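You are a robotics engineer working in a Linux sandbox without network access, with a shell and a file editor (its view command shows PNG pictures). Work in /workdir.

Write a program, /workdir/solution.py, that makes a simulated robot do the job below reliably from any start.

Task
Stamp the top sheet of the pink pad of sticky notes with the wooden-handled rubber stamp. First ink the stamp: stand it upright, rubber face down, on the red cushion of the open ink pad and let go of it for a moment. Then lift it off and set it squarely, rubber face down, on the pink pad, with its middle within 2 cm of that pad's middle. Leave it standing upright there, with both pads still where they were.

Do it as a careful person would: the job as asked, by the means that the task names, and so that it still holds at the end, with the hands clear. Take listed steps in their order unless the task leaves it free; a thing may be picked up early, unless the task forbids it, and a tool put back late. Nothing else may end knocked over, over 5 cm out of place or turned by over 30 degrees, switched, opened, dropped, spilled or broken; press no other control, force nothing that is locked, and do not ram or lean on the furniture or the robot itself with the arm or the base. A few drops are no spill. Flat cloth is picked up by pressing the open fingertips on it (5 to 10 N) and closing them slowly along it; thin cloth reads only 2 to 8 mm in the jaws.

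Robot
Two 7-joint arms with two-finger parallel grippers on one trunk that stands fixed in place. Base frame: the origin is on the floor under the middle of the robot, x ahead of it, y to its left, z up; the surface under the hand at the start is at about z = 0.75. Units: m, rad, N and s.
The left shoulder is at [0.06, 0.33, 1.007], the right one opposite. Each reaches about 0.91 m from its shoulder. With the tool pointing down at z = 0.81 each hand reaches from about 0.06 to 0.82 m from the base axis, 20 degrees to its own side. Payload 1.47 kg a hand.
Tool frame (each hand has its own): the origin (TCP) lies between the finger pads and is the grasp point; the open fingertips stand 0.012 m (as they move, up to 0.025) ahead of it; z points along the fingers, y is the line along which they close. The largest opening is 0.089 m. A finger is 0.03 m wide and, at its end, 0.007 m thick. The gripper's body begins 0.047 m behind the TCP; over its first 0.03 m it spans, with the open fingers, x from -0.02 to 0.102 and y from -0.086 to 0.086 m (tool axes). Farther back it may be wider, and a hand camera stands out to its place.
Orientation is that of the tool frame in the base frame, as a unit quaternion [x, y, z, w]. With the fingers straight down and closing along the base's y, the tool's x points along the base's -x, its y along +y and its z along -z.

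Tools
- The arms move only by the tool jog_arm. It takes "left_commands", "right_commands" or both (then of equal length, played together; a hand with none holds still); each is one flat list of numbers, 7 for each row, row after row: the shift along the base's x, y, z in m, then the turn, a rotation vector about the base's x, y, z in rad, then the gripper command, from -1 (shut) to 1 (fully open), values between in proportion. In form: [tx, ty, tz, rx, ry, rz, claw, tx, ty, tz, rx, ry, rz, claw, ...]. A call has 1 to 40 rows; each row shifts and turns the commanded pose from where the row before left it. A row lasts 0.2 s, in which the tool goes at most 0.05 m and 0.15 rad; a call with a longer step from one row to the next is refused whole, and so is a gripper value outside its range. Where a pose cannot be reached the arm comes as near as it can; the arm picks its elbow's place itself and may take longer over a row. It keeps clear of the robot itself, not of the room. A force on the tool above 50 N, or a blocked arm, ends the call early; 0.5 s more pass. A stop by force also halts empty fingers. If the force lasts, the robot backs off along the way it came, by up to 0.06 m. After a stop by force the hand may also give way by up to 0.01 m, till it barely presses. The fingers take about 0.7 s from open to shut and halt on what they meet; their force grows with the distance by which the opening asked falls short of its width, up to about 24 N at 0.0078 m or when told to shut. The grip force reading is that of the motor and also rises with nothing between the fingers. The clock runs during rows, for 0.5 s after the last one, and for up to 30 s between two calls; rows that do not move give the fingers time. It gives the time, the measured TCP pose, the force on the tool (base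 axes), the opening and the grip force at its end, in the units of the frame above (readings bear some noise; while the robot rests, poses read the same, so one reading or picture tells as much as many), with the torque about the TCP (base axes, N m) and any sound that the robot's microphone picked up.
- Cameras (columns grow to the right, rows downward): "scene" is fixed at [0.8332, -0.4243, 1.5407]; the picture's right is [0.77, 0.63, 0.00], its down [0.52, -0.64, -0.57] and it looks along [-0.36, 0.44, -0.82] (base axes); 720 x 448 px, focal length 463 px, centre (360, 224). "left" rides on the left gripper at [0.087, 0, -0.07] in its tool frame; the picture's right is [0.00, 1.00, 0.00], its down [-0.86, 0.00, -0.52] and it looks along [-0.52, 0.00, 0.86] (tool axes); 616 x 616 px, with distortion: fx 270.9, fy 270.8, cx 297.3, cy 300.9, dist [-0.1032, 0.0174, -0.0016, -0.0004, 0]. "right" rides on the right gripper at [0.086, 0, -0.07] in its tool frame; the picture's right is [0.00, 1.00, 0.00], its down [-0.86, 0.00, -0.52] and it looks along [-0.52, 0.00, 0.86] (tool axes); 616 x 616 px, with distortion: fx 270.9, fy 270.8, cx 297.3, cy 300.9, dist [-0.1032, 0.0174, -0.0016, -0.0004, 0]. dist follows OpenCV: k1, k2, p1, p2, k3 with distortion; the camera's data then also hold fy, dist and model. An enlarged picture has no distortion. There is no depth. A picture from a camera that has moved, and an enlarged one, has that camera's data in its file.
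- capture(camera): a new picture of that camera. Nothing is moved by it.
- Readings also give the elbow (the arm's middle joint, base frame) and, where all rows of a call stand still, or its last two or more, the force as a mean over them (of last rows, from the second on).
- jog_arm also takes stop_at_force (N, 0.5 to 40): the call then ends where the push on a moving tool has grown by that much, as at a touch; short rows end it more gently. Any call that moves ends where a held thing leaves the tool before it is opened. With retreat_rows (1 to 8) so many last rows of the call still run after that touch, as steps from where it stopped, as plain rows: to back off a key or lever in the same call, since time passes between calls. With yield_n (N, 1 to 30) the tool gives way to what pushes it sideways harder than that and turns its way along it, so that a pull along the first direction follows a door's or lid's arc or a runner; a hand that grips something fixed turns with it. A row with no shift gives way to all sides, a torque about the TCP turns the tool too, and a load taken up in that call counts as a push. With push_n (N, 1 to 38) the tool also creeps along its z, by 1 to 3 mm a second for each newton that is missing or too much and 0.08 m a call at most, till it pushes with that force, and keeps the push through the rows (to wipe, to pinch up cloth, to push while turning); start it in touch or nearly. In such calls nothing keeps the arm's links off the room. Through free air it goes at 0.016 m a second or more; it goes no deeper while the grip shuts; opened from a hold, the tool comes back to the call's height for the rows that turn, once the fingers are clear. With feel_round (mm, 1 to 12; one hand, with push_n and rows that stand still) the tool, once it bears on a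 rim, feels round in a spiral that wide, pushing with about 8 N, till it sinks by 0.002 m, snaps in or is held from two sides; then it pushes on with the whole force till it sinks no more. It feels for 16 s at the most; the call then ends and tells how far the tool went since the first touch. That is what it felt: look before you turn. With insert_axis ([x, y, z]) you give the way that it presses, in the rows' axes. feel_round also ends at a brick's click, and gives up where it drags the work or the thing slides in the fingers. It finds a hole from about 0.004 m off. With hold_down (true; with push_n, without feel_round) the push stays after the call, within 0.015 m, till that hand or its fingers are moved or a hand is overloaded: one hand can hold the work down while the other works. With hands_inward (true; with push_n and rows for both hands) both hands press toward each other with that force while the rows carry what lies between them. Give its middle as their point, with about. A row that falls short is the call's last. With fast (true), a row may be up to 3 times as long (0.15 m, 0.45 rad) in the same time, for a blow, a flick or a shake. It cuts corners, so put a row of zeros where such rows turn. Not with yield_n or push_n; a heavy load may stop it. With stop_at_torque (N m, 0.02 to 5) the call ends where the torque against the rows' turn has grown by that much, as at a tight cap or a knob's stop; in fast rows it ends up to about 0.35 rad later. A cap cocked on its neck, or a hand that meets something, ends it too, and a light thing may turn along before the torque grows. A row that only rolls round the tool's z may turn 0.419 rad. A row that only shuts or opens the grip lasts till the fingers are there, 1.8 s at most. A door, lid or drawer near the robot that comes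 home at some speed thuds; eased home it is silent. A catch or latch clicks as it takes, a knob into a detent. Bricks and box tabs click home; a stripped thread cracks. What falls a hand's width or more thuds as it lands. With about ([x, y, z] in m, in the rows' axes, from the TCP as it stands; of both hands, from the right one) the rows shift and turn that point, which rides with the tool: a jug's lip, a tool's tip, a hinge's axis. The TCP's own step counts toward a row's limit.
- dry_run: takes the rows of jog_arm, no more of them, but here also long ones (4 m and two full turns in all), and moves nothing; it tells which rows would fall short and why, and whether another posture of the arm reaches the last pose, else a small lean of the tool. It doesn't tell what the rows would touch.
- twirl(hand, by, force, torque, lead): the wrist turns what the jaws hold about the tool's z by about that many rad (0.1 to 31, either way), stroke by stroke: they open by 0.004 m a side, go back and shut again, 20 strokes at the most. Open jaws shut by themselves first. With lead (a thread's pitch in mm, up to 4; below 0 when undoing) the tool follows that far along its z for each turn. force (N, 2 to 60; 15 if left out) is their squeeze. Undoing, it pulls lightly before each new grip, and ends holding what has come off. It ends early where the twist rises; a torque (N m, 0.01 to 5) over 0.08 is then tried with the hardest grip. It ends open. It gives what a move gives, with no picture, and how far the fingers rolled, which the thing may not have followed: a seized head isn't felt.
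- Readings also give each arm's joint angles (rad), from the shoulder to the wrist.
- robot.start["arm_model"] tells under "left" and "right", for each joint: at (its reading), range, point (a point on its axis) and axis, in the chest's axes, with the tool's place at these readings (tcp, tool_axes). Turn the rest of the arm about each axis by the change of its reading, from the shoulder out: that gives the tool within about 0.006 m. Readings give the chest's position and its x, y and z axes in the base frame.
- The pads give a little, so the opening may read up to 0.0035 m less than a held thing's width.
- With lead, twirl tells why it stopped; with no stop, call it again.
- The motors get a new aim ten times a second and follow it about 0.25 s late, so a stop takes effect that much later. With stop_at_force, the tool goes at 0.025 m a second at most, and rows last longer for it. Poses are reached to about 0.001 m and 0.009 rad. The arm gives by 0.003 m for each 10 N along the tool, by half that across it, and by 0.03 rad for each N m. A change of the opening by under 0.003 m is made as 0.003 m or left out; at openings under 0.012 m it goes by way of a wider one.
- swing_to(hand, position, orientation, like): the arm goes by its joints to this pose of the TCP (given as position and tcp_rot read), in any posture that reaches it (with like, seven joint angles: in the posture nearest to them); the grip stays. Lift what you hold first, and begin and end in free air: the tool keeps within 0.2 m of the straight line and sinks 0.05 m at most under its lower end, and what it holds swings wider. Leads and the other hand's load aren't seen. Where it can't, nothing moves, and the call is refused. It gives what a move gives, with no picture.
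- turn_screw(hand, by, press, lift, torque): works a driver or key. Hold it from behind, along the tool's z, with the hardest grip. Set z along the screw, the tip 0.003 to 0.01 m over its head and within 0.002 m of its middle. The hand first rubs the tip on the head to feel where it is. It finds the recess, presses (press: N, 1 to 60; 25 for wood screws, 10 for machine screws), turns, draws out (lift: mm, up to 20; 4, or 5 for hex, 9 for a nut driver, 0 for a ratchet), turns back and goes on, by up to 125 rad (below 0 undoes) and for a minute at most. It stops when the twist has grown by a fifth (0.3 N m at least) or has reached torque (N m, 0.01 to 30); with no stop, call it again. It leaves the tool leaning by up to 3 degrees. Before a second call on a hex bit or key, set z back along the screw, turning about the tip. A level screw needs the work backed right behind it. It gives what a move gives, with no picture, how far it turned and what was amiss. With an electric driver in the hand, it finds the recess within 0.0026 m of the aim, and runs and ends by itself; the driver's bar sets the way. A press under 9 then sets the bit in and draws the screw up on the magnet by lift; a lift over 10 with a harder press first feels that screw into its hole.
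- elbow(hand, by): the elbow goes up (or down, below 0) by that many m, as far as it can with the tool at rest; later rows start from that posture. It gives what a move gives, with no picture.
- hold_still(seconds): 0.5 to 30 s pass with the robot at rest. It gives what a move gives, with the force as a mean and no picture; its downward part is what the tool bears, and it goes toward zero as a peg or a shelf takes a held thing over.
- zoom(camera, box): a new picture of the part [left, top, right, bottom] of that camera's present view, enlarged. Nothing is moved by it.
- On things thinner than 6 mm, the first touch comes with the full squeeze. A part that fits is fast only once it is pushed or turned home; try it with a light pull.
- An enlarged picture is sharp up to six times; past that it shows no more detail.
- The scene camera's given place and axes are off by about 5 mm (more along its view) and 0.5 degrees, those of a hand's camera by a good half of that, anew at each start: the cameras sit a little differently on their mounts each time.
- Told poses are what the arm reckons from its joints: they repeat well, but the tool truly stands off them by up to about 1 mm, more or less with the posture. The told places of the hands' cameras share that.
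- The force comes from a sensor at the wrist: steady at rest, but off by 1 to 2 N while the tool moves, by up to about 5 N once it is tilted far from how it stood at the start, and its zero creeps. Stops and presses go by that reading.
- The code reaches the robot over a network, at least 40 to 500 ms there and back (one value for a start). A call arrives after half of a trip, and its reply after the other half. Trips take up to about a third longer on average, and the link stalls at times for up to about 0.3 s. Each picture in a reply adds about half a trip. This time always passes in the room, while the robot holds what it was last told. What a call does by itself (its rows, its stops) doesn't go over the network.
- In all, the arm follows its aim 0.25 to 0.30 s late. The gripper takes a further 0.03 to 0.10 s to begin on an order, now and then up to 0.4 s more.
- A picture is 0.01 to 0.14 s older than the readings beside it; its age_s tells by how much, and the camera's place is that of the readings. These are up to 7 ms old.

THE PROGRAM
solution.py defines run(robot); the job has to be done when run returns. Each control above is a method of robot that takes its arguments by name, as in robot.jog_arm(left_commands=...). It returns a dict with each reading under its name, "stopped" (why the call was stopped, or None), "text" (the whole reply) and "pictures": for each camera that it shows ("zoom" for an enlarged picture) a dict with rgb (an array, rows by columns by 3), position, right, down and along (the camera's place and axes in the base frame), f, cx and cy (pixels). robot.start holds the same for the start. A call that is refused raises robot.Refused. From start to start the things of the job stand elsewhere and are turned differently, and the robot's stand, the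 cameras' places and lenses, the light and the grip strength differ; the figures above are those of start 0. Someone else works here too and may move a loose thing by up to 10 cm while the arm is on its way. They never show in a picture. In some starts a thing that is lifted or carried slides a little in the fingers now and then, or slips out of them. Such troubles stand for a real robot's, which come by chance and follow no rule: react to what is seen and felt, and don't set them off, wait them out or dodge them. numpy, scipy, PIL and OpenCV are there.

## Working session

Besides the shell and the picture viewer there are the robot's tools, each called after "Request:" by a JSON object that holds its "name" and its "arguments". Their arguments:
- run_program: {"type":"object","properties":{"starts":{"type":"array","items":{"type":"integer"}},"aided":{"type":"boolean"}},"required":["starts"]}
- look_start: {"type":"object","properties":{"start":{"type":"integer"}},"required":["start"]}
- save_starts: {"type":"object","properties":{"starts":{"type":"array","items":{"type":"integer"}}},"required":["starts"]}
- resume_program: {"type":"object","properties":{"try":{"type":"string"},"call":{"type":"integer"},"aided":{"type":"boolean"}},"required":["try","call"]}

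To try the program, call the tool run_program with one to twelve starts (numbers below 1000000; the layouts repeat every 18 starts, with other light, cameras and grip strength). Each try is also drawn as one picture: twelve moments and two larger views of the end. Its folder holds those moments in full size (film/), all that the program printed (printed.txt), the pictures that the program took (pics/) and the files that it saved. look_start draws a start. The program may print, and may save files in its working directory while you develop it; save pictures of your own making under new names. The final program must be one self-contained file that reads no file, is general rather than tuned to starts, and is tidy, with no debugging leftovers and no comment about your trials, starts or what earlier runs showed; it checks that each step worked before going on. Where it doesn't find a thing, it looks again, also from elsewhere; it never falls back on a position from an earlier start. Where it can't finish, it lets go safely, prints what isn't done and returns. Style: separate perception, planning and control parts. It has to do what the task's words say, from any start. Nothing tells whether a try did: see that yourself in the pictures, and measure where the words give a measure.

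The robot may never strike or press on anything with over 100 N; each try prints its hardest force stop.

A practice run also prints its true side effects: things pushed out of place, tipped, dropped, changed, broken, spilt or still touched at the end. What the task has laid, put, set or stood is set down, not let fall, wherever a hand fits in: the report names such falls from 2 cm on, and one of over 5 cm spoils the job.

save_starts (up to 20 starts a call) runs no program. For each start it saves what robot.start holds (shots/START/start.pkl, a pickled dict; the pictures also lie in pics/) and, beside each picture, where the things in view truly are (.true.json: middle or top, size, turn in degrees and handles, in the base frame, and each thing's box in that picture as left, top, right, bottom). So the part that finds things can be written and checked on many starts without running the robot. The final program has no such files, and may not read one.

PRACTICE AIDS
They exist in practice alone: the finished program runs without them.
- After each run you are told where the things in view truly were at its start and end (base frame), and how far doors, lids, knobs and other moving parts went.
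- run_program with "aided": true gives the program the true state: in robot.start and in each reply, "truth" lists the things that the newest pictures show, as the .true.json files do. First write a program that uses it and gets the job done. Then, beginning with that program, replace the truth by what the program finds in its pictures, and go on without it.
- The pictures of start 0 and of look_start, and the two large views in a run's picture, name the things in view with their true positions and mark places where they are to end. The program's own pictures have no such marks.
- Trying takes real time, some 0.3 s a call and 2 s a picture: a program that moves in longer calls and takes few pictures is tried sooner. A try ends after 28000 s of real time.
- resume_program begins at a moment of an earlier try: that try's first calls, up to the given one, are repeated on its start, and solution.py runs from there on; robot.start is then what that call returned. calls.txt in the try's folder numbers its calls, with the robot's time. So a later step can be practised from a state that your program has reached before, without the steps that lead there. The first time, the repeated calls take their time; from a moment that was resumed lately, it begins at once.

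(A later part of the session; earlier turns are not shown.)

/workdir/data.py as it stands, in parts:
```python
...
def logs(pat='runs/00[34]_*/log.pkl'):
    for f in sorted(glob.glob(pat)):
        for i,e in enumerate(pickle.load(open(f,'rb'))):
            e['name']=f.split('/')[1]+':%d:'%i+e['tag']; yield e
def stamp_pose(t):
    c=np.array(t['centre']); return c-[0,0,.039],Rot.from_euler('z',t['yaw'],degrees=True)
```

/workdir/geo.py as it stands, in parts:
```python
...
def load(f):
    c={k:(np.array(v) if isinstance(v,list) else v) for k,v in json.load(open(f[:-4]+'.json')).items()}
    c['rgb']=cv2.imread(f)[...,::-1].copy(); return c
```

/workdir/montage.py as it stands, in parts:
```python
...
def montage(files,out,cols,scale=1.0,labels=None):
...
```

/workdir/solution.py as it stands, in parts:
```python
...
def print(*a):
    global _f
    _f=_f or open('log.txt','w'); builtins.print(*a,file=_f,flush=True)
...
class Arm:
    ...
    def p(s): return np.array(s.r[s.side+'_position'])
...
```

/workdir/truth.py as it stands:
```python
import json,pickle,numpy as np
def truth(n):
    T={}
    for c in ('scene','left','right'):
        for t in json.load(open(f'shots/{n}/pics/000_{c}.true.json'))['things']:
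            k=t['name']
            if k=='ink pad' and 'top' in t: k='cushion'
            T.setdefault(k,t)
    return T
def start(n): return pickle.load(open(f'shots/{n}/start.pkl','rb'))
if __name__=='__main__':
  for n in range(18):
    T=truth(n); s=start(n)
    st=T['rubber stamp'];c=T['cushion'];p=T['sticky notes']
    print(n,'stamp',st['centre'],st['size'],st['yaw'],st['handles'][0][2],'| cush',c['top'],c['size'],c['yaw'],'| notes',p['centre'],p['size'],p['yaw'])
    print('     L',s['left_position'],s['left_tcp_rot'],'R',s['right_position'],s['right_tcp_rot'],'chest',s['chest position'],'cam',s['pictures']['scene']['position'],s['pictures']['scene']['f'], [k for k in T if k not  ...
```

View /workdir/pics/m.png

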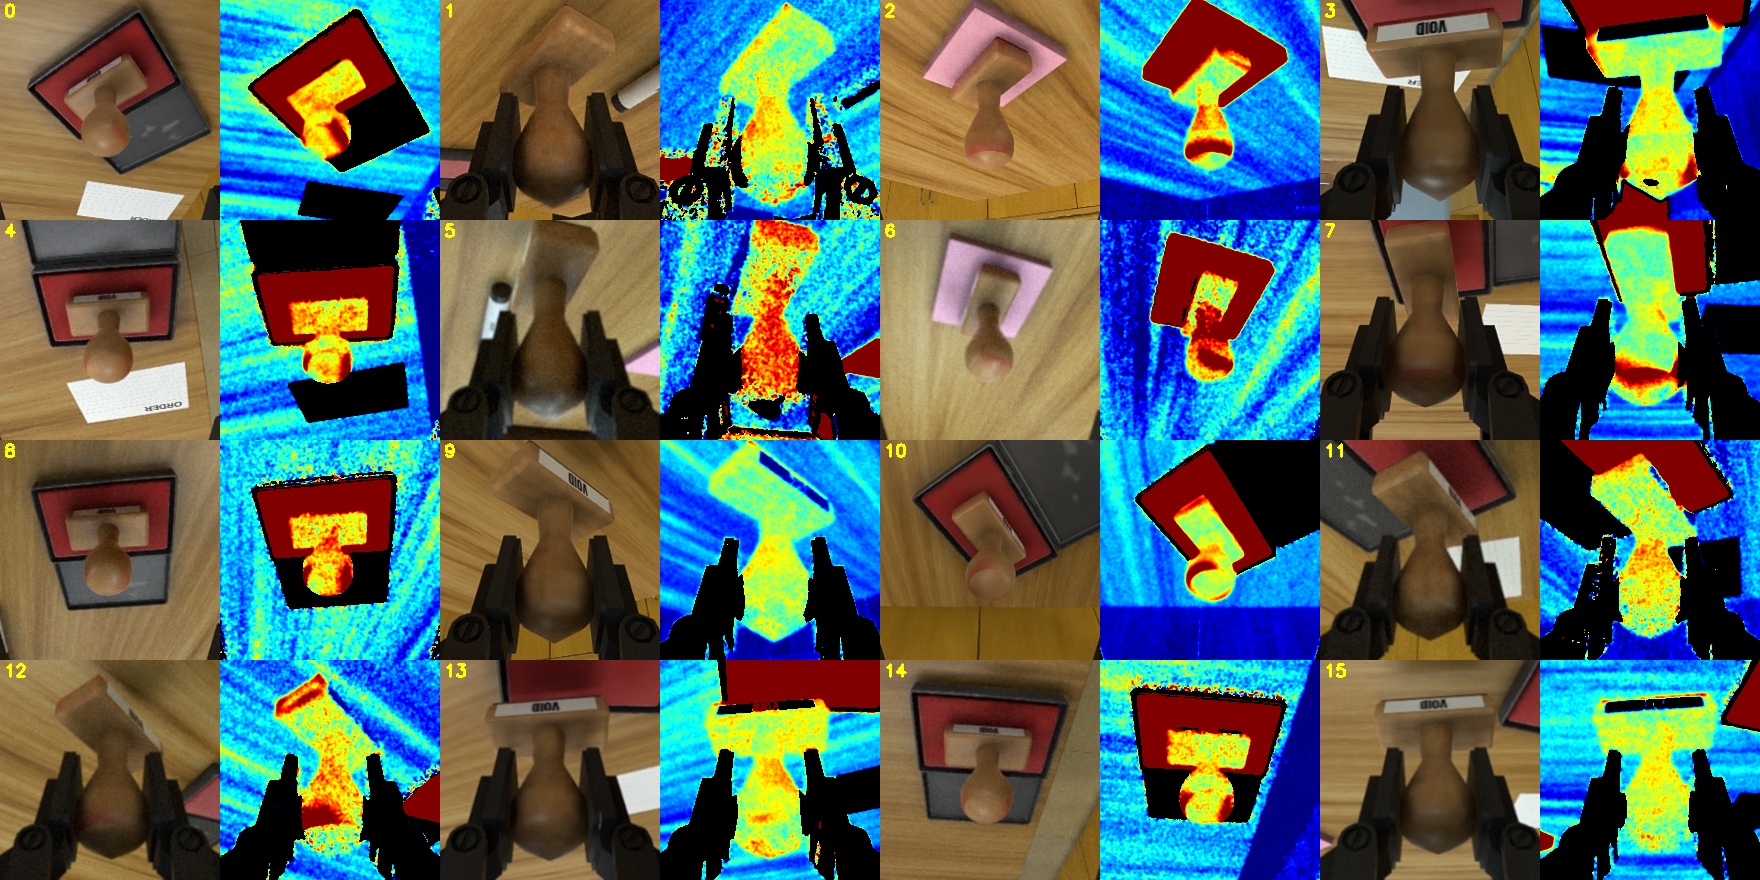

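```bash
cd /workdir; mkdir -p src; cat > src/a_head.py <<'E'
"""Ink a rubber stamp on the ink pad, then stand it on the pink sticky notes.

Perception fits the outlines of the known shapes to colour maps of the pictures.
Planning picks the hand and a grasp that reach both ends of a carry.
Control moves the arms, and the job ties these together and checks each step.
"""
from dataclasses import dataclass

import cv2
import numpy as np
from scipy.spatial.transform import Rotation

UP = np.array([0.0, 0.0, 1.0])
TABLE_Z = 0.75


# ---------------------------------------------------------------- geometry

def unit(vectors):
    return vectors / (np.linalg.norm(vectors, axis=-1, keepdims=True) + 1e-12)


def wrap(angle, period=2 * np.pi):
    return (angle + period / 2) % period - period / 2


def about(axis, angle):
    return Rotation.from_rotvec(np.asarray(axis, float) * angle)


@dataclass
class Pose:
    position: np.ndarray
    rotation: Rotation

    def __matmul__(self, other):
        return Pose(self.place(other.position), self.rotation * other.rotation)

    def inverse(self):
        back = self.rotation.inv()
        return Pose(-back.apply(self.position), back)

    def place(self, points):
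        return np.asarray(points) @ self.rotation.as_matrix().T + self.position

    def shifted(self, by):
        return Pose(self.position + by, self.rotation)

    def turned(self, rotation, pivot):
        return Pose(pivot + rotation.apply(self.position - pivot), rotation * self.rotation)

    def axis(self, index):
        return self.rotation.as_matrix()[:, index]

    @property
    def yaw(self):
        across = self.axis(1)
        return np.arctan2(-across[0], across[1])

    @property
    def tilt(self):
        return np.arccos(np.clip(self.axis(2)[2], -1, 1))


def standing(position, yaw):
    return Pose(np.array(position, float), about(UP, yaw))


def distance(a, b):
    """Horizontal distance of two points."""
    return float(np.hypot(a[0] - b[0], a[1] - b[1]))


E
cat > src/b_percept.py <<'E'
# ---------------------------------------------------------------- perception

def slab(length, width, levels, corner=0.0):
    """Corner points of a box round the z axis, with its upright edges chamfered."""
    return np.array([[sx * (length / 2 - dx), sy * (width / 2 - corner + dx), z]
                     for sx in (-1, 1) for sy in (-1, 1) for dx in {0.0, corner} for z in levels])


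def lathe(profile):
    """Points of a solid of revolution, given as (height, radius) pairs."""
    angles = np.linspace(0, 2 * np.pi, 24, endpoint=False)
    return np.array([[r * np.cos(a), r * np.sin(a), z] for z, r in profile for a in angles])


@dataclass
class Shape:
    """A thing as convex parts in its own frame, and the colour map that shows it."""
    name: str
    colour: str
    parts: list
    period: float           # the turn about z after which it looks the same
    spill_penalty: float    # how much its colour outside the outline counts against a pose
    label: np.ndarray = None  # corners of a patch of another colour on the side towards -y


KNOB = np.array([0.0, 0.0, 0.061])
KNOB_WIDTH = 0.031
STAMP_FACE = slab(0.062, 0.032, [0.0])
STAMP = Shape("stamp", "wood", [
    slab(0.061, 0.031, [0.003, 0.0165], corner=0.0015),
    lathe([(0.0165, 0.0085), (0.034, 0.007)]),
    lathe([(0.034, 0.007), (0.050, 0.0135), (0.056, 0.0155), (0.062, 0.016), (0.067, 0.014),
           (0.072, 0.009), (0.078, 0.0005)]),
], period=2 * np.pi, spill_penalty=1.0,
    label=np.array([[x, -0.016, z] for x in (-0.0245, 0.0245) for z in (0.005, 0.014)]))
CUSHION = Shape("ink cushion", "red", [slab(0.096, 0.058, [0.0])], np.pi, 3.0)
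NOTES = Shape("pink pad", "pink", [slab(0.076, 0.076, [0.0])], np.pi / 2, 3.0)
PAD_TOP = {CUSHION.name: TABLE_Z + 0.014, NOTES.name: TABLE_Z + 0.010}
WORK_AREA = (np.array([0.28, -0.62]), np.array([0.95, 0.36]))


def ramp(values, zero, one):
    return np.clip((values - zero) / (one - zero), 0, 1)


def grid(low, high, step):
    xs, ys = (np.arange(a, b + step / 2, step) for a, b in zip(low, high))
    return np.stack(np.meshgrid(xs, ys, [0.0]), axis=-1).reshape(-1, 3)


class View:
    """One picture: its camera and, for each colour of the job, a map from 0 to 1."""

    def __init__(self, picture):
        self.camera = picture
        self.eye = np.asarray(picture["position"], float)
        self.axes = np.array([picture["right"], picture["down"], picture["along"]], float)
        rgb = cv2.GaussianBlur(picture["rgb"].astype(np.float32), (0, 0), 0.9)
        r, g, b = rgb[..., 0], rgb[..., 1], rgb[..., 2]
        hue = np.degrees(np.arctan2(np.sqrt(3) * (g - b), 2 * r - g - b))
        saturation = (r - rgb.min(axis=2)) / (r + 1)
        redder = self._table_hue(hue, saturation) - hue
        lit = ramp(r, 20, 40)
        # Hue is the same in shade and in glare; the stamp is about 5 degrees redder than the table.
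        self.maps = {
            "wood": ramp(redder, -1, 6.5) * ramp(redder, 26, 18) * ramp(saturation, 0.18, 0.3) * lit,
            "red": ramp(redder, 20, 28) * ramp(redder, 54, 46) * ramp(saturation, 0.22, 0.36) * lit,
            "pink": ramp(redder, 44, 54) * ramp(redder, 105, 90) * ramp(saturation, 0.06, 0.13)
            * ramp(r, 50, 80),
        }

    def _table_hue(self, hue, saturation):
        woody = np.where((hue > 25) & (hue < 48) & (saturation > 0.28), hue, np.nan)
        values = self._sample(woody, grid(*WORK_AREA, 0.005) + TABLE_Z * UP)
        values = values[np.isfinite(values)]
        return np.median(values) if len(values) > 200 else 38.0

    def pixels(self, points):
        """Where points show in the picture; far outside it for those out of sight."""
        local = ((points - self.eye) @ self.axes.T).astype(np.float32)
        depth = np.maximum(local[..., 2], 1e-3)
        x, y = local[..., 0] / depth, local[..., 1] / depth
        rr = x * x + y * y
        hidden = rr > 4
        camera = self.camera
        if camera.get("dist") is not None:
            k1, k2, p1, p2, k3 = map(float, camera["dist"])
            rr = np.minimum(rr, 4)
            gain = 1 + rr * (k1 + rr * (k2 + rr * k3))
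            x, y = (x * gain + 2 * p1 * x * y + p2 * (rr + 2 * x * x),
                    y * gain + 2 * p2 * x * y + p1 * (rr + 2 * y * y))
        u = camera["cx"] + camera["f"] * x
        v = camera["cy"] + camera.get("fy", camera["f"]) * y
        return np.where(hidden, -99, u).astype(np.float32), np.where(hidden, -99, v).astype(np.float32)

    def _sample(self, image, points):
        u, v = (np.ravel(c) for c in self.pixels(points))
        rows = -(-len(u) // 1024)
        u, v = (np.resize(c, (rows, 1024)) for c in (u, v))
        values = cv2.remap(image.astype(np.float32, copy=False), u, v, cv2.INTER_LINEAR,
                           borderMode=cv2.BORDER_CONSTANT, borderValue=float("nan"))
        return values.ravel()[:points.size // 3].reshape(points.shape[:-1])

    def sample(self, colour, points):
        """The colour map at these points of the room; NaN outside the picture."""
        return self._sample(self.maps[colour], points)

    def pixel_size(self, point):
        return np.linalg.norm(point - self.eye) / self.camera["f"]


def rim(points, eye, spacing):
    """Evenly spaced points on a convex part's outline, their normals, and those of its sides."""
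    rays = points - eye
    ahead = unit(rays.mean(axis=0))
    side = unit(np.cross(ahead, np.eye(3)[np.argmin(np.abs(ahead))]))
    depths = rays @ ahead
    flat = rays @ np.array([side, np.cross(ahead, side)]).T * (depths.mean() / depths)[:, None]
    order = cv2.convexHull((flat * 1000).astype(np.float32), returnPoints=False).ravel()
    order = np.append(order, order[0])
    planes = unit(np.cross(rays[order[:-1]], rays[order[1:]]))
    planes *= -np.sign(planes @ ahead)[:, None]
    way = np.append(0, np.cumsum(np.linalg.norm(np.diff(flat[order], axis=0), axis=1)))
    at = np.arange(spacing / 2, way[-1], spacing)
    samples = np.stack([np.interp(at, way, column) for column in points[order].T], axis=1)
    return samples, planes[np.searchsorted(way, at) - 1], planes


def outline(shape, pose, eye, spacing):
    """Points where the shape's colour ends as seen from the eye, with normals out of that colour."""
    rims = [rim(pose.place(part), eye, spacing) for part in shape.parts]
    points, normals = [], []
    for index, (samples, outward, _) in enumerate(rims):
        free = np.ones(len(samples), bool)
        for other, (_, _, planes) in enumerate(rims):
            if other != index:
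                free &= ((samples - eye) @ planes.T).max(axis=1) > 0.0005
        points.append(samples[free])
        normals.append(outward[free])
    if shape.label is not None and unit(pose.position - eye) @ pose.axis(1) > 0.3:
        samples, outward, _ = rim(pose.place(shape.label), eye, 2 * spacing)
        points.append(samples)
        normals.append(-outward)
    return np.vstack(points), np.vstack(normals)


def contrast(view, shape, points, normals, gap):
    """Mean drop of the shape's colour across an outline."""
    inside = view.sample(shape.colour, points - gap * normals)
    outside = view.sample(shape.colour, points + gap * normals)
    return np.nan_to_num(inside - shape.spill_penalty * outside).mean(axis=-1)


def find_edges(view, shape, points, normals, reach, width):
    """How far along each normal the colour drops, and by how much."""
    step = width / 3
    count = int(np.ceil(reach / step)) + 3
    offsets = np.arange(-count, count + 1) * step
    values = view.sample(shape.colour, points[:, None] + offsets[:, None] * normals[:, None])
    windows = np.lib.stride_tricks.sliding_window_view(values, 7, axis=1)
    drops = np.nan_to_num(windows @ np.array([1, 1, 1, 0, -1, -1, -1]) / 3)
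    offsets = offsets[3:-3]
    best = np.argmax(drops * (1 - 0.4 * (offsets / offsets[-1]) ** 2), axis=1)
    strength = drops[np.arange(len(best)), best]
    near = np.abs(np.arange(len(offsets)) - best[:, None]) <= 2
    weights = near * np.maximum(drops - 0.5 * strength[:, None], 0) + 1e-9
    return weights @ offsets / weights.sum(axis=1), strength


@dataclass
class Sighting:
    pose: Pose
    score: float    # contrast along the outline, 0 to 1
    support: float  # share of the outline that has an edge on it


ON_PLANE = np.array([0.02, 0.02, 0, 0, 0, 0.5])
FREE = np.array([0.01, 0.01, 0.006, 0.1, 0.1, 0.3])


def fit(view, shape, guess, spread=ON_PLANE):
    """Draw the outline onto the picture's edges; spread is the guess's error in x, y, z and turns."""
    pose, total = guess, np.zeros(6)
    width = max(0.0018, 2 * view.pixel_size(guess.position))
    for reach in (0.008, 0.006, 0.005, 0.004, 0.003, 0.003, 0.002, 0.002):
        points, normals = outline(shape, pose, view.eye, 0.0025)
        reach = max(reach, width)
        offsets, strength = find_edges(view, shape, points, normals, reach, width)
        pivot = pose.place(shape.parts[-1].mean(axis=0))
        slopes = np.hstack([normals, np.cross(points - pivot, normals)]) * spread
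        change = np.zeros(6)
        for _ in range(3):
            misses = (offsets - slopes @ change) / (0.3 * reach)
            weights = ramp(strength, 0.12, 0.5) / (1 + misses ** 2) ** 2 / (0.6 * reach) ** 2
            weighted = slopes.T * weights
            change = np.linalg.solve(weighted @ slopes + np.eye(6), weighted @ offsets - total)
        total += change
        change = change * spread
        pose = pose.turned(Rotation.from_rotvec(change[3:]), pivot).shifted(change[:3])
    points, normals = outline(shape, pose, view.eye, 0.0025)
    offsets, strength = find_edges(view, shape, points, normals, 2 * width, width)
    support = np.mean((strength > 0.2) & (np.abs(offsets) < 0.7 * width))
    return Sighting(pose, float(contrast(view, shape, points, normals, 1.2 * width)), float(support))


def search(view, shape, rests, low, high, count=3, spread=ON_PLANE):
    """The best sightings within an x-y box; rests are the poses the thing may have at x = y = 0."""
    step, tile = 0.006, 0.06
    shifts = grid(np.full(2, (step - tile) / 2), np.full(2, (tile - step) / 2), step)
    middle, reach = (low + high) / 2, np.maximum(np.ceil((high - low) / tile - 1e-6) - 1, 0) * tile / 2
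    guesses = []
    for centre in grid(middle - reach, middle + reach, tile):
        if not np.nansum(view.sample(shape.colour, centre + shifts + rests[0].position)) > 2:
            continue
        for rest in rests:
            points, normals = outline(shape, rest.shifted(centre), view.eye, 0.007)
            scores = contrast(view, shape, points + shifts[:, None], normals, 0.004)
            guesses.append((scores.max(), rest.shifted(centre + shifts[scores.argmax()])))
    guesses.sort(key=lambda guess: -guess[0])
    places = []
    for score, guess in guesses:
        if score < max(0.05, 0.5 * guesses[0][0]):
            break
        place = next((p for p in places if distance(p[0].position, guess.position) < 0.035), None)
        if place is None and len(places) < count:
            places.append([guess])
        elif place is not None and len(place) < 4:
            place.append(guess)
    sightings = [max((fit(view, shape, guess, spread) for guess in place), key=lambda s: s.score)
                 for place in places]
    return sorted(sightings, key=lambda s: -s.score)


def upright_rests(shape, height):
    return [standing(height * UP, yaw) for yaw in np.arange(0, shape.period - 0.01, np.pi / 8)]


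E
cat > build.sh <<'E'
cat src/a_head.py src/b_percept.py > per.py
[ -f src/e_job.py ] && cat src/[a-e]_*.py > solution.py
true
E
sh build.sh
cat > t_start.py <<'E'
import sys,time,numpy as np
from per import *
from truth import *
for n in map(int,sys.argv[1:]):
    T=truth(n); s=start(n); t0=time.time(); line=f'{n:3d} '
    for c in ('scene','left','right'):
        v=View(s['pictures'][c]); line+=' |'+c[0]
        for sh,z,t,key in ((STAMP,TABLE_Z,T['rubber stamp'],'centre'),(CUSHION,.764,T['cushion'],'top'),(NOTES,.76,T['sticky notes'],'centre')):
            S=search(v,sh,upright_rests(sh,z),*WORK_AREA)
            good=[x for x in S if distance(x.pose.position,t[key])<.025]; bad=[x for x in S if x not in good] if 0 else [x for x in S if distance(x.pose.position,t[key])>=.025]
            line+=' '+sh.colour[0]+':'
            line+=('%.2f/%.2f,%2.0fmm,%3.0f'%(good[0].score,good[0].support,1000*distance(good[0].pose.position,t[key]),np.degrees(wrap(good[0].pose.yaw-np.radians(t['yaw']),min(sh.period,np.pi)))) if good else '-')
            if bad: line+='(%.2f/%.2f)'%(bad[0].score,bad[0].support)
    print(line,'%.0fs'%(time.time()-t0),flush=True)
E
export OMP_NUM_THREADS=1 OPENBLAS_NUM_THREADS=1; python3 t_start.py 0 1 2 3 4 5 6 7 8 > o1.txt & python3 t_start.py 9 10 11 12 13 14 15 16 17 > o2.txt; wait; cat o1.txt o2.txt
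```

```text
  0  |s w:0.58/0.99, 6mm,  2(0.32/0.41) r:-(0.02/0.25) p:0.97/0.96, 7mm, -0 |l w:0.48/0.78, 6mm,  5(0.27/0.46) r:-(0.05/0.29) p:0.48/0.49,10mm,  0 |r w:0.56/0.75, 5mm,  1(0.31/0.55) r:-0.03/0.57,14mm,  0 p:0.73/0.70, 8mm, -0 8s
  1  |s w:0.60/0.86, 2mm,  4 r:- p:0.97/0.92, 2mm,  0 |l w:0.36/0.55, 7mm,  6(0.18/0.37) r:-(0.21/0.28) p:0.95/0.91, 7mm, -0 |r w:0.48/0.69, 4mm, -5(0.16/0.34) r:-(0.04/0.15) p:0.89/0.84, 3mm,  2 7s
  2  |s w:0.66/0.93, 5mm, -2(0.16/0.43) r:-(0.04/0.31) p:0.73/0.47, 3mm, -0 |l w:0.50/0.64, 1mm, 16(0.22/0.30) r:-(0.05/0.38) p:0.95/0.95,11mm, -0 |r w:0.50/0.65, 6mm,  8(0.21/0.36) r:- p:0.83/0.74, 7mm,  0 9s
  3  |s w:0.71/0.82,12mm, -6(0.35/0.44) r:-(0.11/0.44) p:0.92/0.94,21mm, -1 |l w:-(0.22/0.38) r:- p:- |r w:-(0.25/0.37) r:-0.19/0.51, 9mm,  1 p:0.98/0.98, 7mm,  0 9s
  4  |s w:0.52/0.78, 5mm,  2(0.19/0.31) r:-(0.10/0.45) p:0.15/0.45,13mm,  1 |l w:-(0.18/0.31) r:- p:- |r w:-(0.25/0.47) r:0.57/0.48, 5mm,  7(0.19/0.42) p:0.37/0.48, 3mm,  0 8s
  5  |s w:0.64/0.99, 6mm,  2 r:-(0.06/0.30) p:0.97/0.95, 5mm, -0 |l w:0.43/0.51, 5mm, 11(0.20/0.37) r:-(0.06/0.28) p:0.93/0.95,12mm, -1 |r w:0.53/0.79, 6mm, -6(0.27/0.40) r:-(0.15/0.39) p:0.64/0.45, 7mm, -1 9s
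  6  |s w:0.64/0.98, 3mm,  0(0.12/0.40) r:-(0.05/0.24) p:0.99/0.99, 2mm,  0 |l w:0.49/0.74, 2mm, 17(0.19/0.26) r:-(0.07/0.47) p:0.92/0.94, 5mm,  0 |r w:0.54/0.79, 7mm,-16(0.21/0.41) r:0.05/0.52,16mm,  1(0.11/0.26) p:0.87/0.74, 6mm,  0 9s
  7  |s w:0.61/0.89,11mm,  1 r:-(0.07/0.25) p:0.97/0.96,13mm, -0 |l w:0.46/0.62, 5mm, 19(0.31/0.37) r:- p:-(0.07/0.12) |r w:-(0.31/0.55) r:-(0.15/0.47) p:0.95/0.95, 1mm, -1 8s
  8  |s w:0.74/0.98, 8mm,  4 r:-(0.02/0.25) p:0.97/0.92, 5mm,  0 |l w:0.48/0.70, 7mm,  3(0.17/0.30) r:-(0.12/0.33) p:0.59/0.62, 7mm, -0 |r w:0.29/0.32, 3mm,-28(0.26/0.42) r:0.21/0.52, 7mm, -0(0.09/0.46) p:0.91/0.93, 6mm, -0 9s
  9  |s w:0.40/0.62, 8mm, -2(0.21/0.31) r:-(0.10/0.46) p:0.44/0.70, 5mm, -1 |l w:0.34/0.65, 2mm,  2(0.19/0.17) r:0.08/0.41,24mm, 90(0.23/0.39) p:0.12/0.29, 2mm, -0(0.06/0.15) |r w:-(0.21/0.29) r:- p:- 7s
 10  |s w:0.73/0.84, 6mm, -5(0.33/0.41) r:-0.37/0.34, 6mm,  6(0.25/0.28) p:0.91/0.78, 4mm, -0 |l w:0.72/0.88, 3mm,  5(0.17/0.44) r:-(0.03/0.25) p:0.96/0.97, 2mm, -0 |r w:0.47/0.64, 2mm,-14(0.25/0.45) r:- p:0.97/0.89, 6mm,  1 8s
 11  |s w:0.65/0.90, 7mm, -1 r:-(0.24/0.28) p:0.98/0.99, 6mm, -0 |l w:0.67/0.72, 8mm,  7 r:-(0.14/0.26) p:0.98/1.00, 3mm,  0 |r w:0.55/0.76, 3mm, -3 r:-(0.02/0.44) p:- 8s
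 12  |s w:0.64/0.95, 1mm,  1 r:-(0.16/0.43) p:0.93/0.75, 3mm, -0 |l w:0.24/0.31, 7mm, -3(0.20/0.34) r:-(0.21/0.45) p:0.92/0.75, 7mm, -0 |r w:0.48/0.64, 1mm,-12 r:-(0.11/0.46) p:0.95/0.94, 7mm,  0 7s
 13  |s w:0.63/0.94,15mm,  3(0.27/0.40) r:-(0.06/0.43) p:0.74/0.50,13mm, -5 |l w:0.42/0.72, 1mm,  3(0.27/0.34) r:-(0.12/0.42) p:0.92/0.76, 7mm, -0 |r w:0.56/0.70, 7mm, -4 r:-(0.19/0.47) p:0.43/0.41,12mm, -7 8s
 14  |s w:0.60/0.78,14mm,  3(0.22/0.30) r:-(0.16/0.42) p:0.65/0.72,10mm,  0 |l w:0.63/0.68, 4mm, 24 r:- p:- |r w:0.51/0.83, 3mm, -2(0.26/0.35) r:-(0.11/0.47) p:- 8s
 15  |s w:0.74/1.00, 8mm,  1 r:- p:0.99/0.99, 6mm, -0 |l w:0.63/0.68, 1mm,  6(0.30/0.29) r:-(0.14/0.25) p:0.47/0.48, 4mm, -1 |r w:0.41/0.58, 5mm,-35(0.18/0.42) r:0.34/0.51, 7mm, -1(0.11/0.24) p:0.95/0.96, 9mm, -1 8s
 16  |s w:0.75/0.94, 4mm,  3 r:- p:0.99/0.99, 2mm, -0 |l w:0.58/0.79, 1mm,  4 r:- p:- |r w:-(0.24/0.42) r:- p:0.97/0.90, 2mm,  0 6s
 17  |s w:0.57/0.96,10mm,  0(0.24/0.22) r:- p:0.60/0.46,14mm, -1 |l w:0.52/0.69, 4mm, 20(0.35/0.57) r:-(0.03/0.15) p:0.35/0.23, 7mm, 17 |r w:0.41/0.66, 3mm, -5 r:0.16/0.57, 8mm,  0 p:0.78/0.76, 2mm, -1 7s
```

```bash
cd /workdir; cat > vis.py <<'E'
from per import *
def panel(v,sh,poses,centre,half=70,zoom=3):
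    u,w=v.pixels(np.array([centre])); u,w=int(u[0]),int(w[0])
    rgb=np.clip(v.camera['rgb'][...,::-1]*1.3,0,255).astype(np.uint8); m=cv2.cvtColor((v.maps[sh.colour]*255).astype(np.uint8),cv2.COLOR_GRAY2BGR)
    A=np.array([[zoom,0,zoom*(half-u)],[0,zoom,zoom*(half-w)]],float); S=(int(2*half*zoom),)*2
    out=[cv2.warpAffine(i,A,S) for i in (rgb,m)]
    for pose,col in zip(poses,[(0,255,0),(0,0,255),(255,0,0)]):
        p,n=outline(sh,pose,v.eye,0.003); a,b=v.pixels(p)
        for x,y in zip(a,b):
            for o in out: cv2.circle(o,(int(round(zoom*(x+half-u))),int(round(zoom*(y+half-w)))),1,col,-1)
    return np.hstack(out)
E
cat > t2.py <<'E'
from vis import *; from truth import *; from montage import montage
ims=[]
for n,c,sh in ((1,'left',CUSHION),(6,'scene',CUSHION),(16,'left',CUSHION),(4,'scene',NOTES),(9,'left',NOTES),(17,'scene',NOTES)):
    T=truth(n); v=View(start(n)['pictures'][c]); t=T['cushion' if sh is CUSHION else 'sticky notes']; p=np.array(t.get('top',t.get('centre'))); p[2]=PAD_TOP[sh.name]
    ims.append(panel(v,sh,[standing(p,np.radians(t['yaw']))],p,70,2.2))
    u,w=v.pixels(p[None]); print(v.camera['rgb'][int(w[0]),max(0,int(u[0]))])
montage(ims,'pics/m.png',3,1)
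E
python3 t2.py
```

```text
[121  40  38]
[110  39  38]
[114  37  35]
[170 121 131]
[183 135 146]
[191 144 157]
```

View /workdir/pics/m.png

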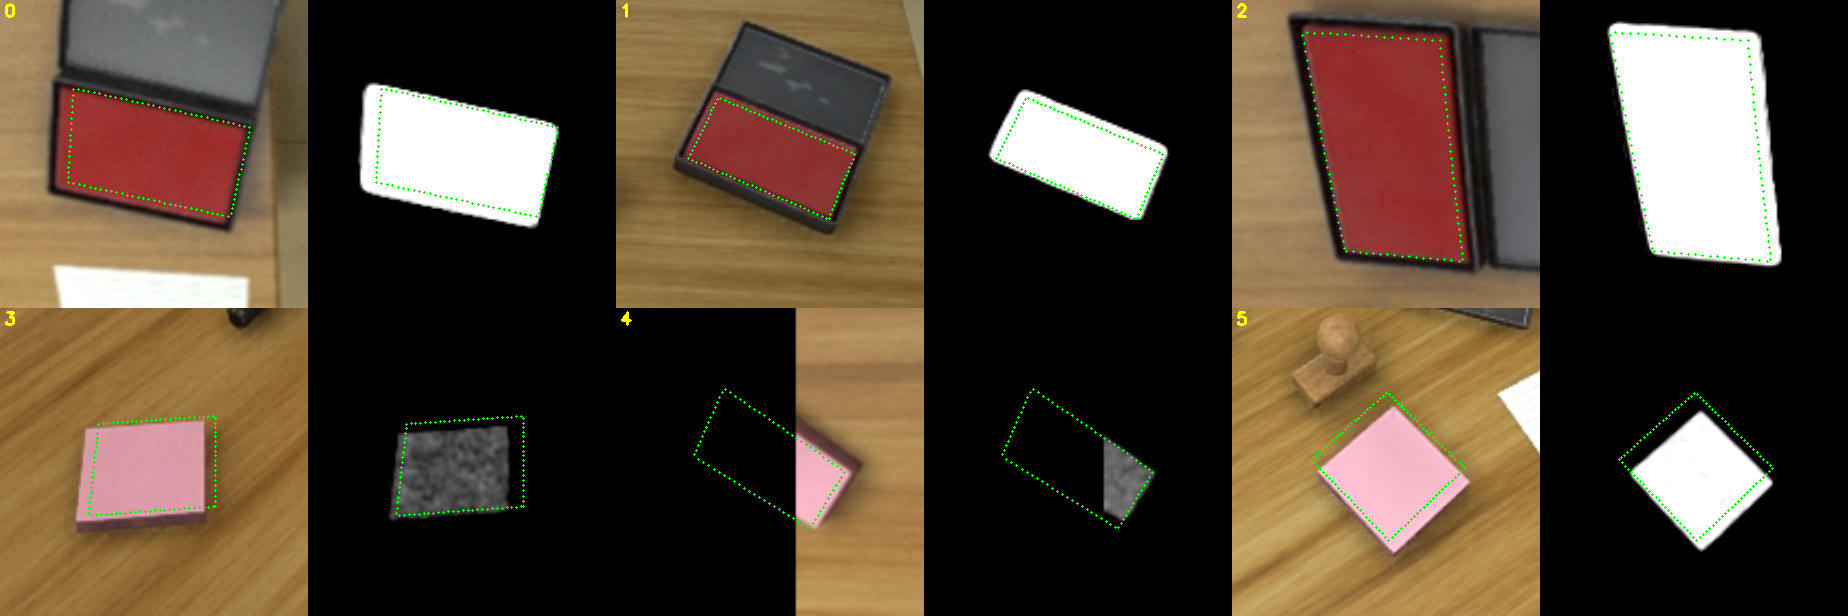

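```bash
cd /workdir; python3 - <<'E'
s=open('src/b_percept.py').read()
a=s.index("        saturation = (r - rgb"); b=s.index("    def pixels(")
s=s[:a]+'''        saturation = (r - rgb.min(axis=2)) / (r + 1)
        red_ratio = np.log((r + 2) / (g + 2))
        # Colours are taken relative to the table's, which cancels the camera's colour cast.
        woody = (hue > 25) & (hue < 48) & (saturation > 0.28)
        redder = self._table_median(hue, woody, 38.0) - hue
        red_ratio -= self._table_median(red_ratio, woody, 0.22)
        lit = ramp(r, 20, 40)
        rosy = ramp(redder, 18, 30) * ramp(redder, 105, 90) * lit
        red = rosy * ramp(red_ratio, 0.18, 0.3)
        pink = rosy * ramp(red_ratio, 0.28, 0.18) * ramp(saturation, 0.07, 0.13) * ramp(r, 45, 65)
        # Hue is the same in shade and in glare; the stamp is about 5 degrees redder than the table.
        wood = ramp(redder, -1, 6.5) * ramp(redder, 26, 18) * ramp(saturation, 0.18, 0.3) * lit
        self.maps = {"wood": wood, "red": red * ramp(share_of_peak((r - g) * red), 0.3, 0.8),
                     "pink": pink * ramp(share_of_peak(r * pink), 0.55, 0.8)}

    def _table_median(self, image, woody, usual):
        values = self._sample(np.where(woody, image, np.nan), grid(*WORK_AREA, 0.005) + TABLE_Z * UP)
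        values = values[np.isfinite(values)]
        return np.median(values) if len(values) > 200 else usual

'''+s[b:]
s=s.replace('''def grid(low''','''def share_of_peak(image):
    """Each value as a share of the highest near it, which keeps blur from widening a patch."""
    return image / (cv2.dilate(image, np.ones((11, 11))) + 1)


def grid(low''')
s=s.replace("slab(0.096, 0.058, [0.0])","slab(0.100, 0.062, [0.0])")
open('src/b_percept.py','w').write(s)
E
sh build.sh; export OMP_NUM_THREADS=1 OPENBLAS_NUM_THREADS=1; python3 t_start.py 0 1 2 3 4 5 6 7 8 > o1.txt & python3 t_start.py 9 10 11 12 13 14 15 16 17 > o2.txt; wait; cat o1.txt o2.txt | sed -E 's/w:[^rp]* r/r/g'
```

```text
  0  |s r:0.97/0.98, 8mm,  0 p:0.99/0.98, 7mm,  0 |l r:0.95/0.97, 5mm,  1 p:0.46/0.48, 8mm, -0(0.30/0.33) |r r:0.76/0.78, 8mm,  0 p:0.77/0.76, 6mm,  0 8s
  1  |s r:0.96/0.98, 3mm, -0 p:0.99/1.00, 1mm,  0 |l r:0.98/1.00, 5mm, -0 p:0.99/1.00, 9mm, -0 |r r:0.89/0.90, 3mm, -0 p:0.87/0.87, 3mm,  0 7s
  2  |s r:0.96/0.97, 2mm,  0 p:0.98/0.99, 4mm, -0 |l r:0.74/0.60, 2mm,  2 p:0.95/0.96, 7mm, -0 |r r:0.95/0.97, 6mm,  0 p:0.98/1.00, 6mm, -0 9s
  3  |s r:0.94/0.96,12mm,  0 p:0.95/0.96,19mm, -0 |l r:0.95/0.97, 3mm, -0 p:- |r r:0.95/0.94, 7mm,  1 p:0.99/1.00, 5mm,  0 9s
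  4  |s r:0.74/0.47,10mm,  5 p:1.00/0.99, 8mm,  1 |l r:0.92/0.85, 1mm, -0 p:- |r r:0.72/0.64, 6mm,  0 p:0.98/0.99, 4mm,  0 9s
  5  |s r:0.97/0.98, 6mm,  0 p:0.99/0.99, 3mm, -0 |l r:0.93/0.94,10mm,  0 p:0.94/0.97,10mm, -0 |r r:0.93/0.89, 4mm,  0 p:0.98/0.98, 1mm, -1 9s
  6  |s r:0.98/1.00, 3mm,  1 p:1.00/1.00, 3mm,  1 |l r:0.91/0.81, 2mm,  0 p:0.94/0.98, 1mm,  1 |r r:0.93/0.82,10mm,  1 p:0.94/0.93, 4mm,  1 9s
  7  |s r:0.96/0.97,12mm, -0 p:0.99/0.99,12mm, -1 |l r:0.94/0.90, 5mm,  0 p:-(0.09/0.20) |r r:0.99/1.00, 4mm,  0 p:0.98/1.00, 1mm, -1 8s
  8  |s r:0.95/0.96, 8mm,  0 p:0.99/0.99, 6mm,  0 |l r:0.98/1.00, 2mm, -0 p:0.59/0.62,10mm, -1 |r r:0.59/0.57, 3mm, -0 p:0.94/0.98, 3mm, -0 8s
  9  |s r:0.97/1.00, 8mm,  0 p:0.99/1.00, 7mm, -0 |l r:0.80/0.73, 4mm, -1 p:0.34/0.37, 5mm, -0(0.19/0.20) |r r:0.90/0.94, 4mm,  0 p:1.00/1.00, 3mm, -0 7s
 10  |s r:0.94/0.81, 5mm,  1 p:0.99/0.99, 5mm,  0 |l r:0.96/0.97, 2mm,  1 p:0.96/0.99, 3mm, -0 |r r:0.84/0.84, 6mm,  0 p:0.99/1.00, 6mm, -1 9s
 11  |s r:0.99/0.99, 4mm,  0 p:0.99/1.00, 7mm, -0 |l r:0.96/0.97, 3mm,  0 p:0.99/1.00, 6mm,  0 |r r:- p:0.99/0.99, 4mm, -0 8s
 12  |s r:0.97/0.98, 1mm,  0 p:1.00/1.00, 1mm,  0 |l r:0.98/0.99, 4mm,  0 p:0.97/1.00, 5mm, -0 |r r:- p:0.98/0.98, 5mm, -0 8s
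 13  |s r:0.96/0.97,15mm, -0 p:0.98/0.98,14mm,  0 |l r:0.87/0.77, 2mm, -0 p:0.96/0.98, 5mm,  0 |r r:0.93/0.80, 9mm,  0 p:0.97/0.96, 9mm, -0 8s
 14  |s r:0.96/0.97,16mm,  1 p:0.99/1.00,13mm,  0 |l r:0.93/0.93, 3mm,  0 p:-(0.07/0.09) |r r:0.96/0.94, 4mm,  1 p:0.97/0.96, 3mm, -1 8s
 15  |s r:0.96/1.00, 9mm, -0 p:0.99/1.00, 7mm, -0 |l r:0.98/1.00, 3mm, -0 p:0.47/0.51, 1mm, -0 |r r:0.92/0.82, 6mm, -1 p:0.97/0.98, 7mm, -1 8s
 16  |s r:0.97/0.99, 3mm, -0 p:1.00/1.00, 3mm, -0 |l r:0.91/0.80, 1mm, -0 p:- |r r:0.97/0.97, 2mm,  0 p:0.99/1.00, 2mm, -1 6s
 17  |s r:0.94/0.83,15mm, -1 p:0.99/0.99,10mm, -1 |l r:0.91/0.77, 3mm, -0 p:0.31/0.28, 7mm, 15 |r r:0.76/0.84, 5mm,  0 p:0.78/0.80, 2mm,  0 7s
```

```bash
cd /workdir; cat > t3.py <<'E'
from vis import *; from data import *; from geo import load; from montage import montage
import per
views=[]
for f in ('008_zoom','013_zoom','001_zoom'):
    views.append((View(load('runs/002_start0/pics/'+f+'.png')),standing([.581,-.066,.75] if f!='001_zoom' else [.581,-.072,.75],np.radians(-85))))
for e in list(logs()):
    if e['tag'] in('above','around','lifted') and e['truth']['rubber stamp']['centre'][2] in (.789,.828,.829):
        views.append((View(e['cam']),Pose(*stamp_pose(e['truth']['rubber stamp']))))
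print(len(views))
def make(q):
    L,W,z0,z1,r0,zn,rn,r1,r2,r3,r4,r5,top,ll,l0,l1=q/1000
    return Shape('stamp','wood',[slab(L,W,[z0,z1],corner=.0015),lathe([(z1,r0),(zn,rn)]),lathe([(zn,rn),(.048,r1),(.055,r2),(.061,r3),(.066,r4),(.072,r5),(top,.0005)])],2*np.pi,1.,np.array([[x,-W/2,z] for x in(-ll,ll) for z in(l0,l1)]))
q=np.array([61,31,3,16.5,8.5,34,7,12.6,15.2,16,14.4,9,78,24.5,5,14.])
TIGHT=np.array([.003,.003,.002,.01,.01,.03])
from scipy.optimize import minimize
for it in range(3):
    sh=make(q); P=[fit(v,sh,p,TIGHT) for v,p in views]
    print(np.mean([s.score for s in P]),np.mean([s.support for s in P]),np.mean([s.pose.position-p.position for s,(v,p) in zip(P,views)],0).round(4))
    def f(q):
        sh=make(q); t=0
        for (v,_),s in zip(views,P):
            pts,n=outline(sh,s.pose,v.eye,.002)
            t+=sum(contrast(v,sh,pts,n,g) for g in(.0007,.0014))
        return t/len(P)
    for i in range(len(q)):
        if i in (12,): continue
        d=np.array([-1.2,-.6,0,.6,1.2]); y=[f(q+x*np.eye(len(q))[i]) for x in d]
        c=np.polyfit(d,y,2); q[i]+=np.clip(-c[1]/2/c[0],-1,1) if c[0]<0 else .6*np.sign(c[1])
    print(q.round(1).tolist())
sh=make(q)
montage([panel(v,sh,[fit(v,sh,p,TIGHT).pose],p.place([0,0,.04]),h,300/h) for (v,p),h in zip(views[:3],(190,280,140))],'pics/m.png',3,.55)
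E
python3 t3.py
```

```text
52
0.419171659849011 0.5945182181544809 [-0.0001  0.0001 -0.0004]
[60.4, 30.8, 2.0, 15.5, 9.4, 34.7, 6.8, 11.9, 14.8, 15.6, 14.7, 9.3, 78.0, 24.6, 5.8, 14.0]
0.46058827294753146 0.6785028454211641 [-0.0002  0.0001 -0.0003]
[60.2, 30.2, 1.8, 14.9, 9.6, 34.4, 6.7, 11.4, 14.7, 15.3, 14.7, 9.9, 78.0, 24.7, 5.4, 14.1]
0.4680803876656752 0.711387602842457 [-0.0005  0.     -0.0001]
[60.2, 29.9, 1.7, 14.8, 9.2, 34.0, 6.7, 11.0, 14.7, 15.1, 14.7, 9.8, 78.0, 24.5, 5.3, 14.0]
```

View /workdir/pics/m.png

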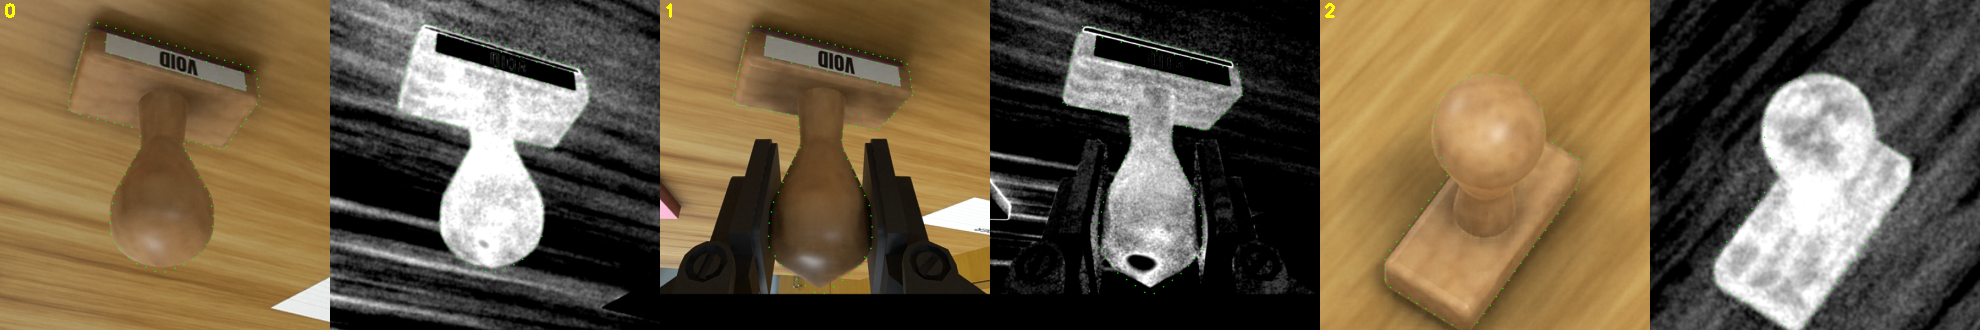

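```bash
cd /workdir; python3 - <<'E'
s=open('src/b_percept.py').read()
a=s.index("    slab(0.061, 0.031"); b=s.index("], period=2")
s=s[:a]+'''    slab(0.0605, 0.0302, [0.002, 0.015], corner=0.0015),
    lathe([(0.015, 0.009), (0.035, 0.0067)]),
    lathe([(0.035, 0.0067), (0.055, 0.0147), (0.061, 0.0154), (0.066, 0.0147), (0.072, 0.0098),
           (0.077, 0.0005)]),
'''+s[b:]
s=s.replace("[[x, -0.016, z] for x in (-0.0245, 0.0245) for z in (0.005, 0.014)]","[[x, -0.015, z] for x in (-0.0245, 0.0245) for z in (0.005, 0.014)]")
open('src/b_percept.py','w').write(s)
E
sh build.sh
cat > t4.py <<'E'
from vis import *; from data import *; from montage import montage
import collections,sys
rng=np.random.default_rng(0)
R=collections.defaultdict(list); bad=[]
for e in logs(*sys.argv[1:]):
    if e['tag'] in('start','end') or e['cam'].get('dist') is None: continue
    v=View(e['cam']); T=e['truth']; true=Pose(*stamp_pose(T['rubber stamp'])); p=true.position
    c=p[:2]+rng.normal(0,.008,2)
    S=search(v,STAMP,upright_rests(STAMP,p[2]),c-.03,c+.03,count=1)
    s=S[0]; f=fit(v,STAMP,s.pose,FREE)
    kerr=lambda x:(x.pose.place(KNOB)-true.place(KNOB))*1000
    ferr=lambda x:(x.pose.position-p)*1000
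    yerr=lambda x:np.degrees(wrap(x.pose.yaw-true.yaw,np.pi))
    row=[s.score,s.support,np.hypot(*kerr(s)[:2]),abs(yerr(s)),f.score,f.support,np.hypot(*kerr(f)[:2]),np.hypot(*ferr(f)[:2]),abs(kerr(f)[2]),abs(yerr(f)),np.degrees(f.pose.tilt)]
    for sh,t in ((CUSHION,T['cushion']),(NOTES,T['sticky notes'])):
        q=np.array(t.get('top',t.get('centre')))
        if distance(q,p)<.02:
            P=search(v,sh,upright_rests(sh,PAD_TOP[sh.name]),q[:2]-.12,q[:2]+.12)
            R[e['tag']+' '+sh.colour].append([P[0].score,P[0].support,1000*distance(P[0].pose.position,q),abs(np.degrees(wrap(P[0].pose.yaw-np.radians(t['yaw']),sh.period))),P[1].score if len(P)>1 else 0,np.hypot(*(P[0].pose.position-f.pose.position-q+p)[:2])*1000])
    if e['tag']=='above':
        F=[x for x in search(v,STAMP,upright_rests(STAMP,.75),p[:2]-.15,p[:2]+.15,count=4) if distance(x.pose.position,p)>.04]
        if F: R['false'].append([F[0].score,F[0].support])
    R[e['tag']].append(row)
    bad.append((max(row[3],row[9],row[10]*1.5),e['name'],v,s,f,true))
np.set_printoptions(suppress=True,linewidth=200,precision=2)
print('cols: score support knobxy yaw | FREE score support knobxy facexy z yaw tilt')
for k,r in R.items():
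    r=np.array(r); print(k,len(r)); print('  min',r.min(0)); print('  med',np.median(r,0)); print('  max',r.max(0))
bad.sort(key=lambda b:-b[0]); print([(round(b[0]),b[1]) for b in bad[:8]])
montage([panel(b[2],STAMP,[b[3].pose,b[4].pose],b[5].place([0,0,.035]),110,1.45) for b in bad[:6]],'pics/m.png',3,1)
E
time python3 t4.py
```

```text
cols: score support knobxy yaw | FREE score support knobxy facexy z yaw tilt
false 7
  min [0.15 0.21]
  med [0.2  0.27]
  max [0.34 0.51]
above 27
  min [0.32 0.43 0.35 0.07 0.34 0.47 0.16 1.   0.01 0.11 0.24]
  med [0.58 0.64 3.46 1.51 0.59 0.67 3.43 3.23 0.77 0.7  1.65]
  max [ 0.89  0.96  8.37 13.73  0.91  0.97  9.5   9.96  5.44  9.64  5.69]
around 27
  min [0.38 0.47 0.34 0.06 0.42 0.55 0.7  0.76 0.1  0.04 0.05]
  med [0.56 0.66 2.88 0.72 0.59 0.79 3.25 3.75 2.24 0.43 1.  ]
  max [ 0.79  0.99 11.95 16.59  0.8   0.99 13.07 13.12  5.1  10.94  3.42]
lifted 27
  min [0.29 0.33 0.31 0.08 0.35 0.48 0.27 1.14 0.06 0.03 0.42]
  med [0.48 0.57 3.23 0.81 0.48 0.62 3.3  4.58 2.1  1.06 1.29]
  max [ 0.7   0.83 12.95 26.45  0.71  0.88 13.71 14.61  5.06 24.97  4.22]
hover red 12
  min [0.52 0.51 1.36 0.04 0.   0.94]
  med [0.55 0.53 3.3  0.24 0.   2.4 ]
  max [ 0.71  0.72  6.56  0.62  0.   12.28]
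hover 29
  min [0.29 0.33 0.72 0.07 0.33 0.39 0.58 1.17 0.03 0.01 0.46]
  med [0.45 0.56 2.89 0.73 0.52 0.64 2.63 3.42 1.93 0.65 1.34]
  max [ 0.74  0.81 12.   21.77  0.73  0.82 12.93 13.85  5.11 18.05  4.08]
touch red 12
  min [0.45 0.45 1.34 0.01 0.   0.97]
  med [0.59 0.53 3.06 0.32 0.   3.71]
  max [ 0.79  0.81  6.42  0.62  0.36 30.53]
touch 25
  min [0.31 0.32 0.28 0.   0.33 0.43 1.33 1.2  0.23 0.01 0.56]
  med [0.46 0.49 3.76 0.66 0.54 0.57 3.07 4.18 2.12 0.58 1.46]
  max [ 0.78  0.73 25.65 88.22  0.75  0.78 27.3  28.23  6.56 87.84  5.02]
released red 12
  min [0.6  0.5  1.58 0.01 0.   1.41]
  med [0.67 0.58 3.83 0.18 0.   2.12]
  max [0.88 0.9  6.26 0.45 0.28 5.33]
released 25
  min [0.45 0.41 0.56 0.09 0.48 0.45 1.44 1.33 0.02 0.14 0.23]
  med [0.6  0.58 3.55 3.5  0.64 0.63 3.12 3.49 1.02 0.58 1.5 ]
  max [0.88 0.91 6.65 8.69 0.9  0.96 6.75 9.03 8.22 9.01 4.  ]
above red 12
  min [0.61 0.51 1.27 0.05 0.   1.58]
  med [0.68 0.56 4.14 0.19 0.   2.26]
  max [0.88 0.89 6.48 0.45 0.24 8.28]
around red 12
  min [0.51 0.52 0.98 0.08 0.   0.7 ]
  med [0.58 0.53 4.41 0.22 0.   2.9 ]
  max [0.77 0.78 6.44 0.55 0.14 6.25]
lifted red 12
  min [0.52 0.51 1.16 0.01 0.   1.1 ]
  med [0.56 0.53 3.91 0.26 0.   2.01]
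  max [ 0.73  0.72  6.7   0.5   0.   10.29]
hover pink 12
  min [0.24 0.45 1.54 0.07 0.   0.28]
  med [0.67 0.59 4.39 0.25 0.   2.95]
  max [ 0.74  0.73 31.73  0.42  0.   29.47]
touch pink 12
  min [0.11 0.39 1.67 0.04 0.   0.81]
  med [0.64 0.54 4.3  0.28 0.   5.62]
  max [ 0.86  0.78  8.09  4.05  0.21 18.29]
released pink 12
  min [0.75 0.51 2.18 0.03 0.   1.48]
  med [0.79 0.76 3.51 0.18 0.   2.58]
  max [0.92 0.91 6.03 0.58 0.15 5.9 ]
lost 2
  min [0.52 0.69 0.28 1.39 0.55 0.67 0.65 1.23 0.75 3.22 1.26]
  med [0.58 0.73 3.03 2.4  0.59 0.74 3.66 3.47 0.96 3.57 1.5 ]
  max [0.63 0.78 5.77 3.41 0.63 0.81 6.66 5.71 1.17 3.92 1.75]
[(88, '004_start7:7:touch'), (26, '004_start7:11:lifted'), (22, '004_start7:12:hover'), (18, '003_start0:13:touch'), (17, '003_start0:4:around'), (14, '004_start7:3:above'), (11, '003_start0:3:above'), (11, '003_start0:9:above')]
real	0m40.557s
user	0m38.588s
sys	0m1.707s
```

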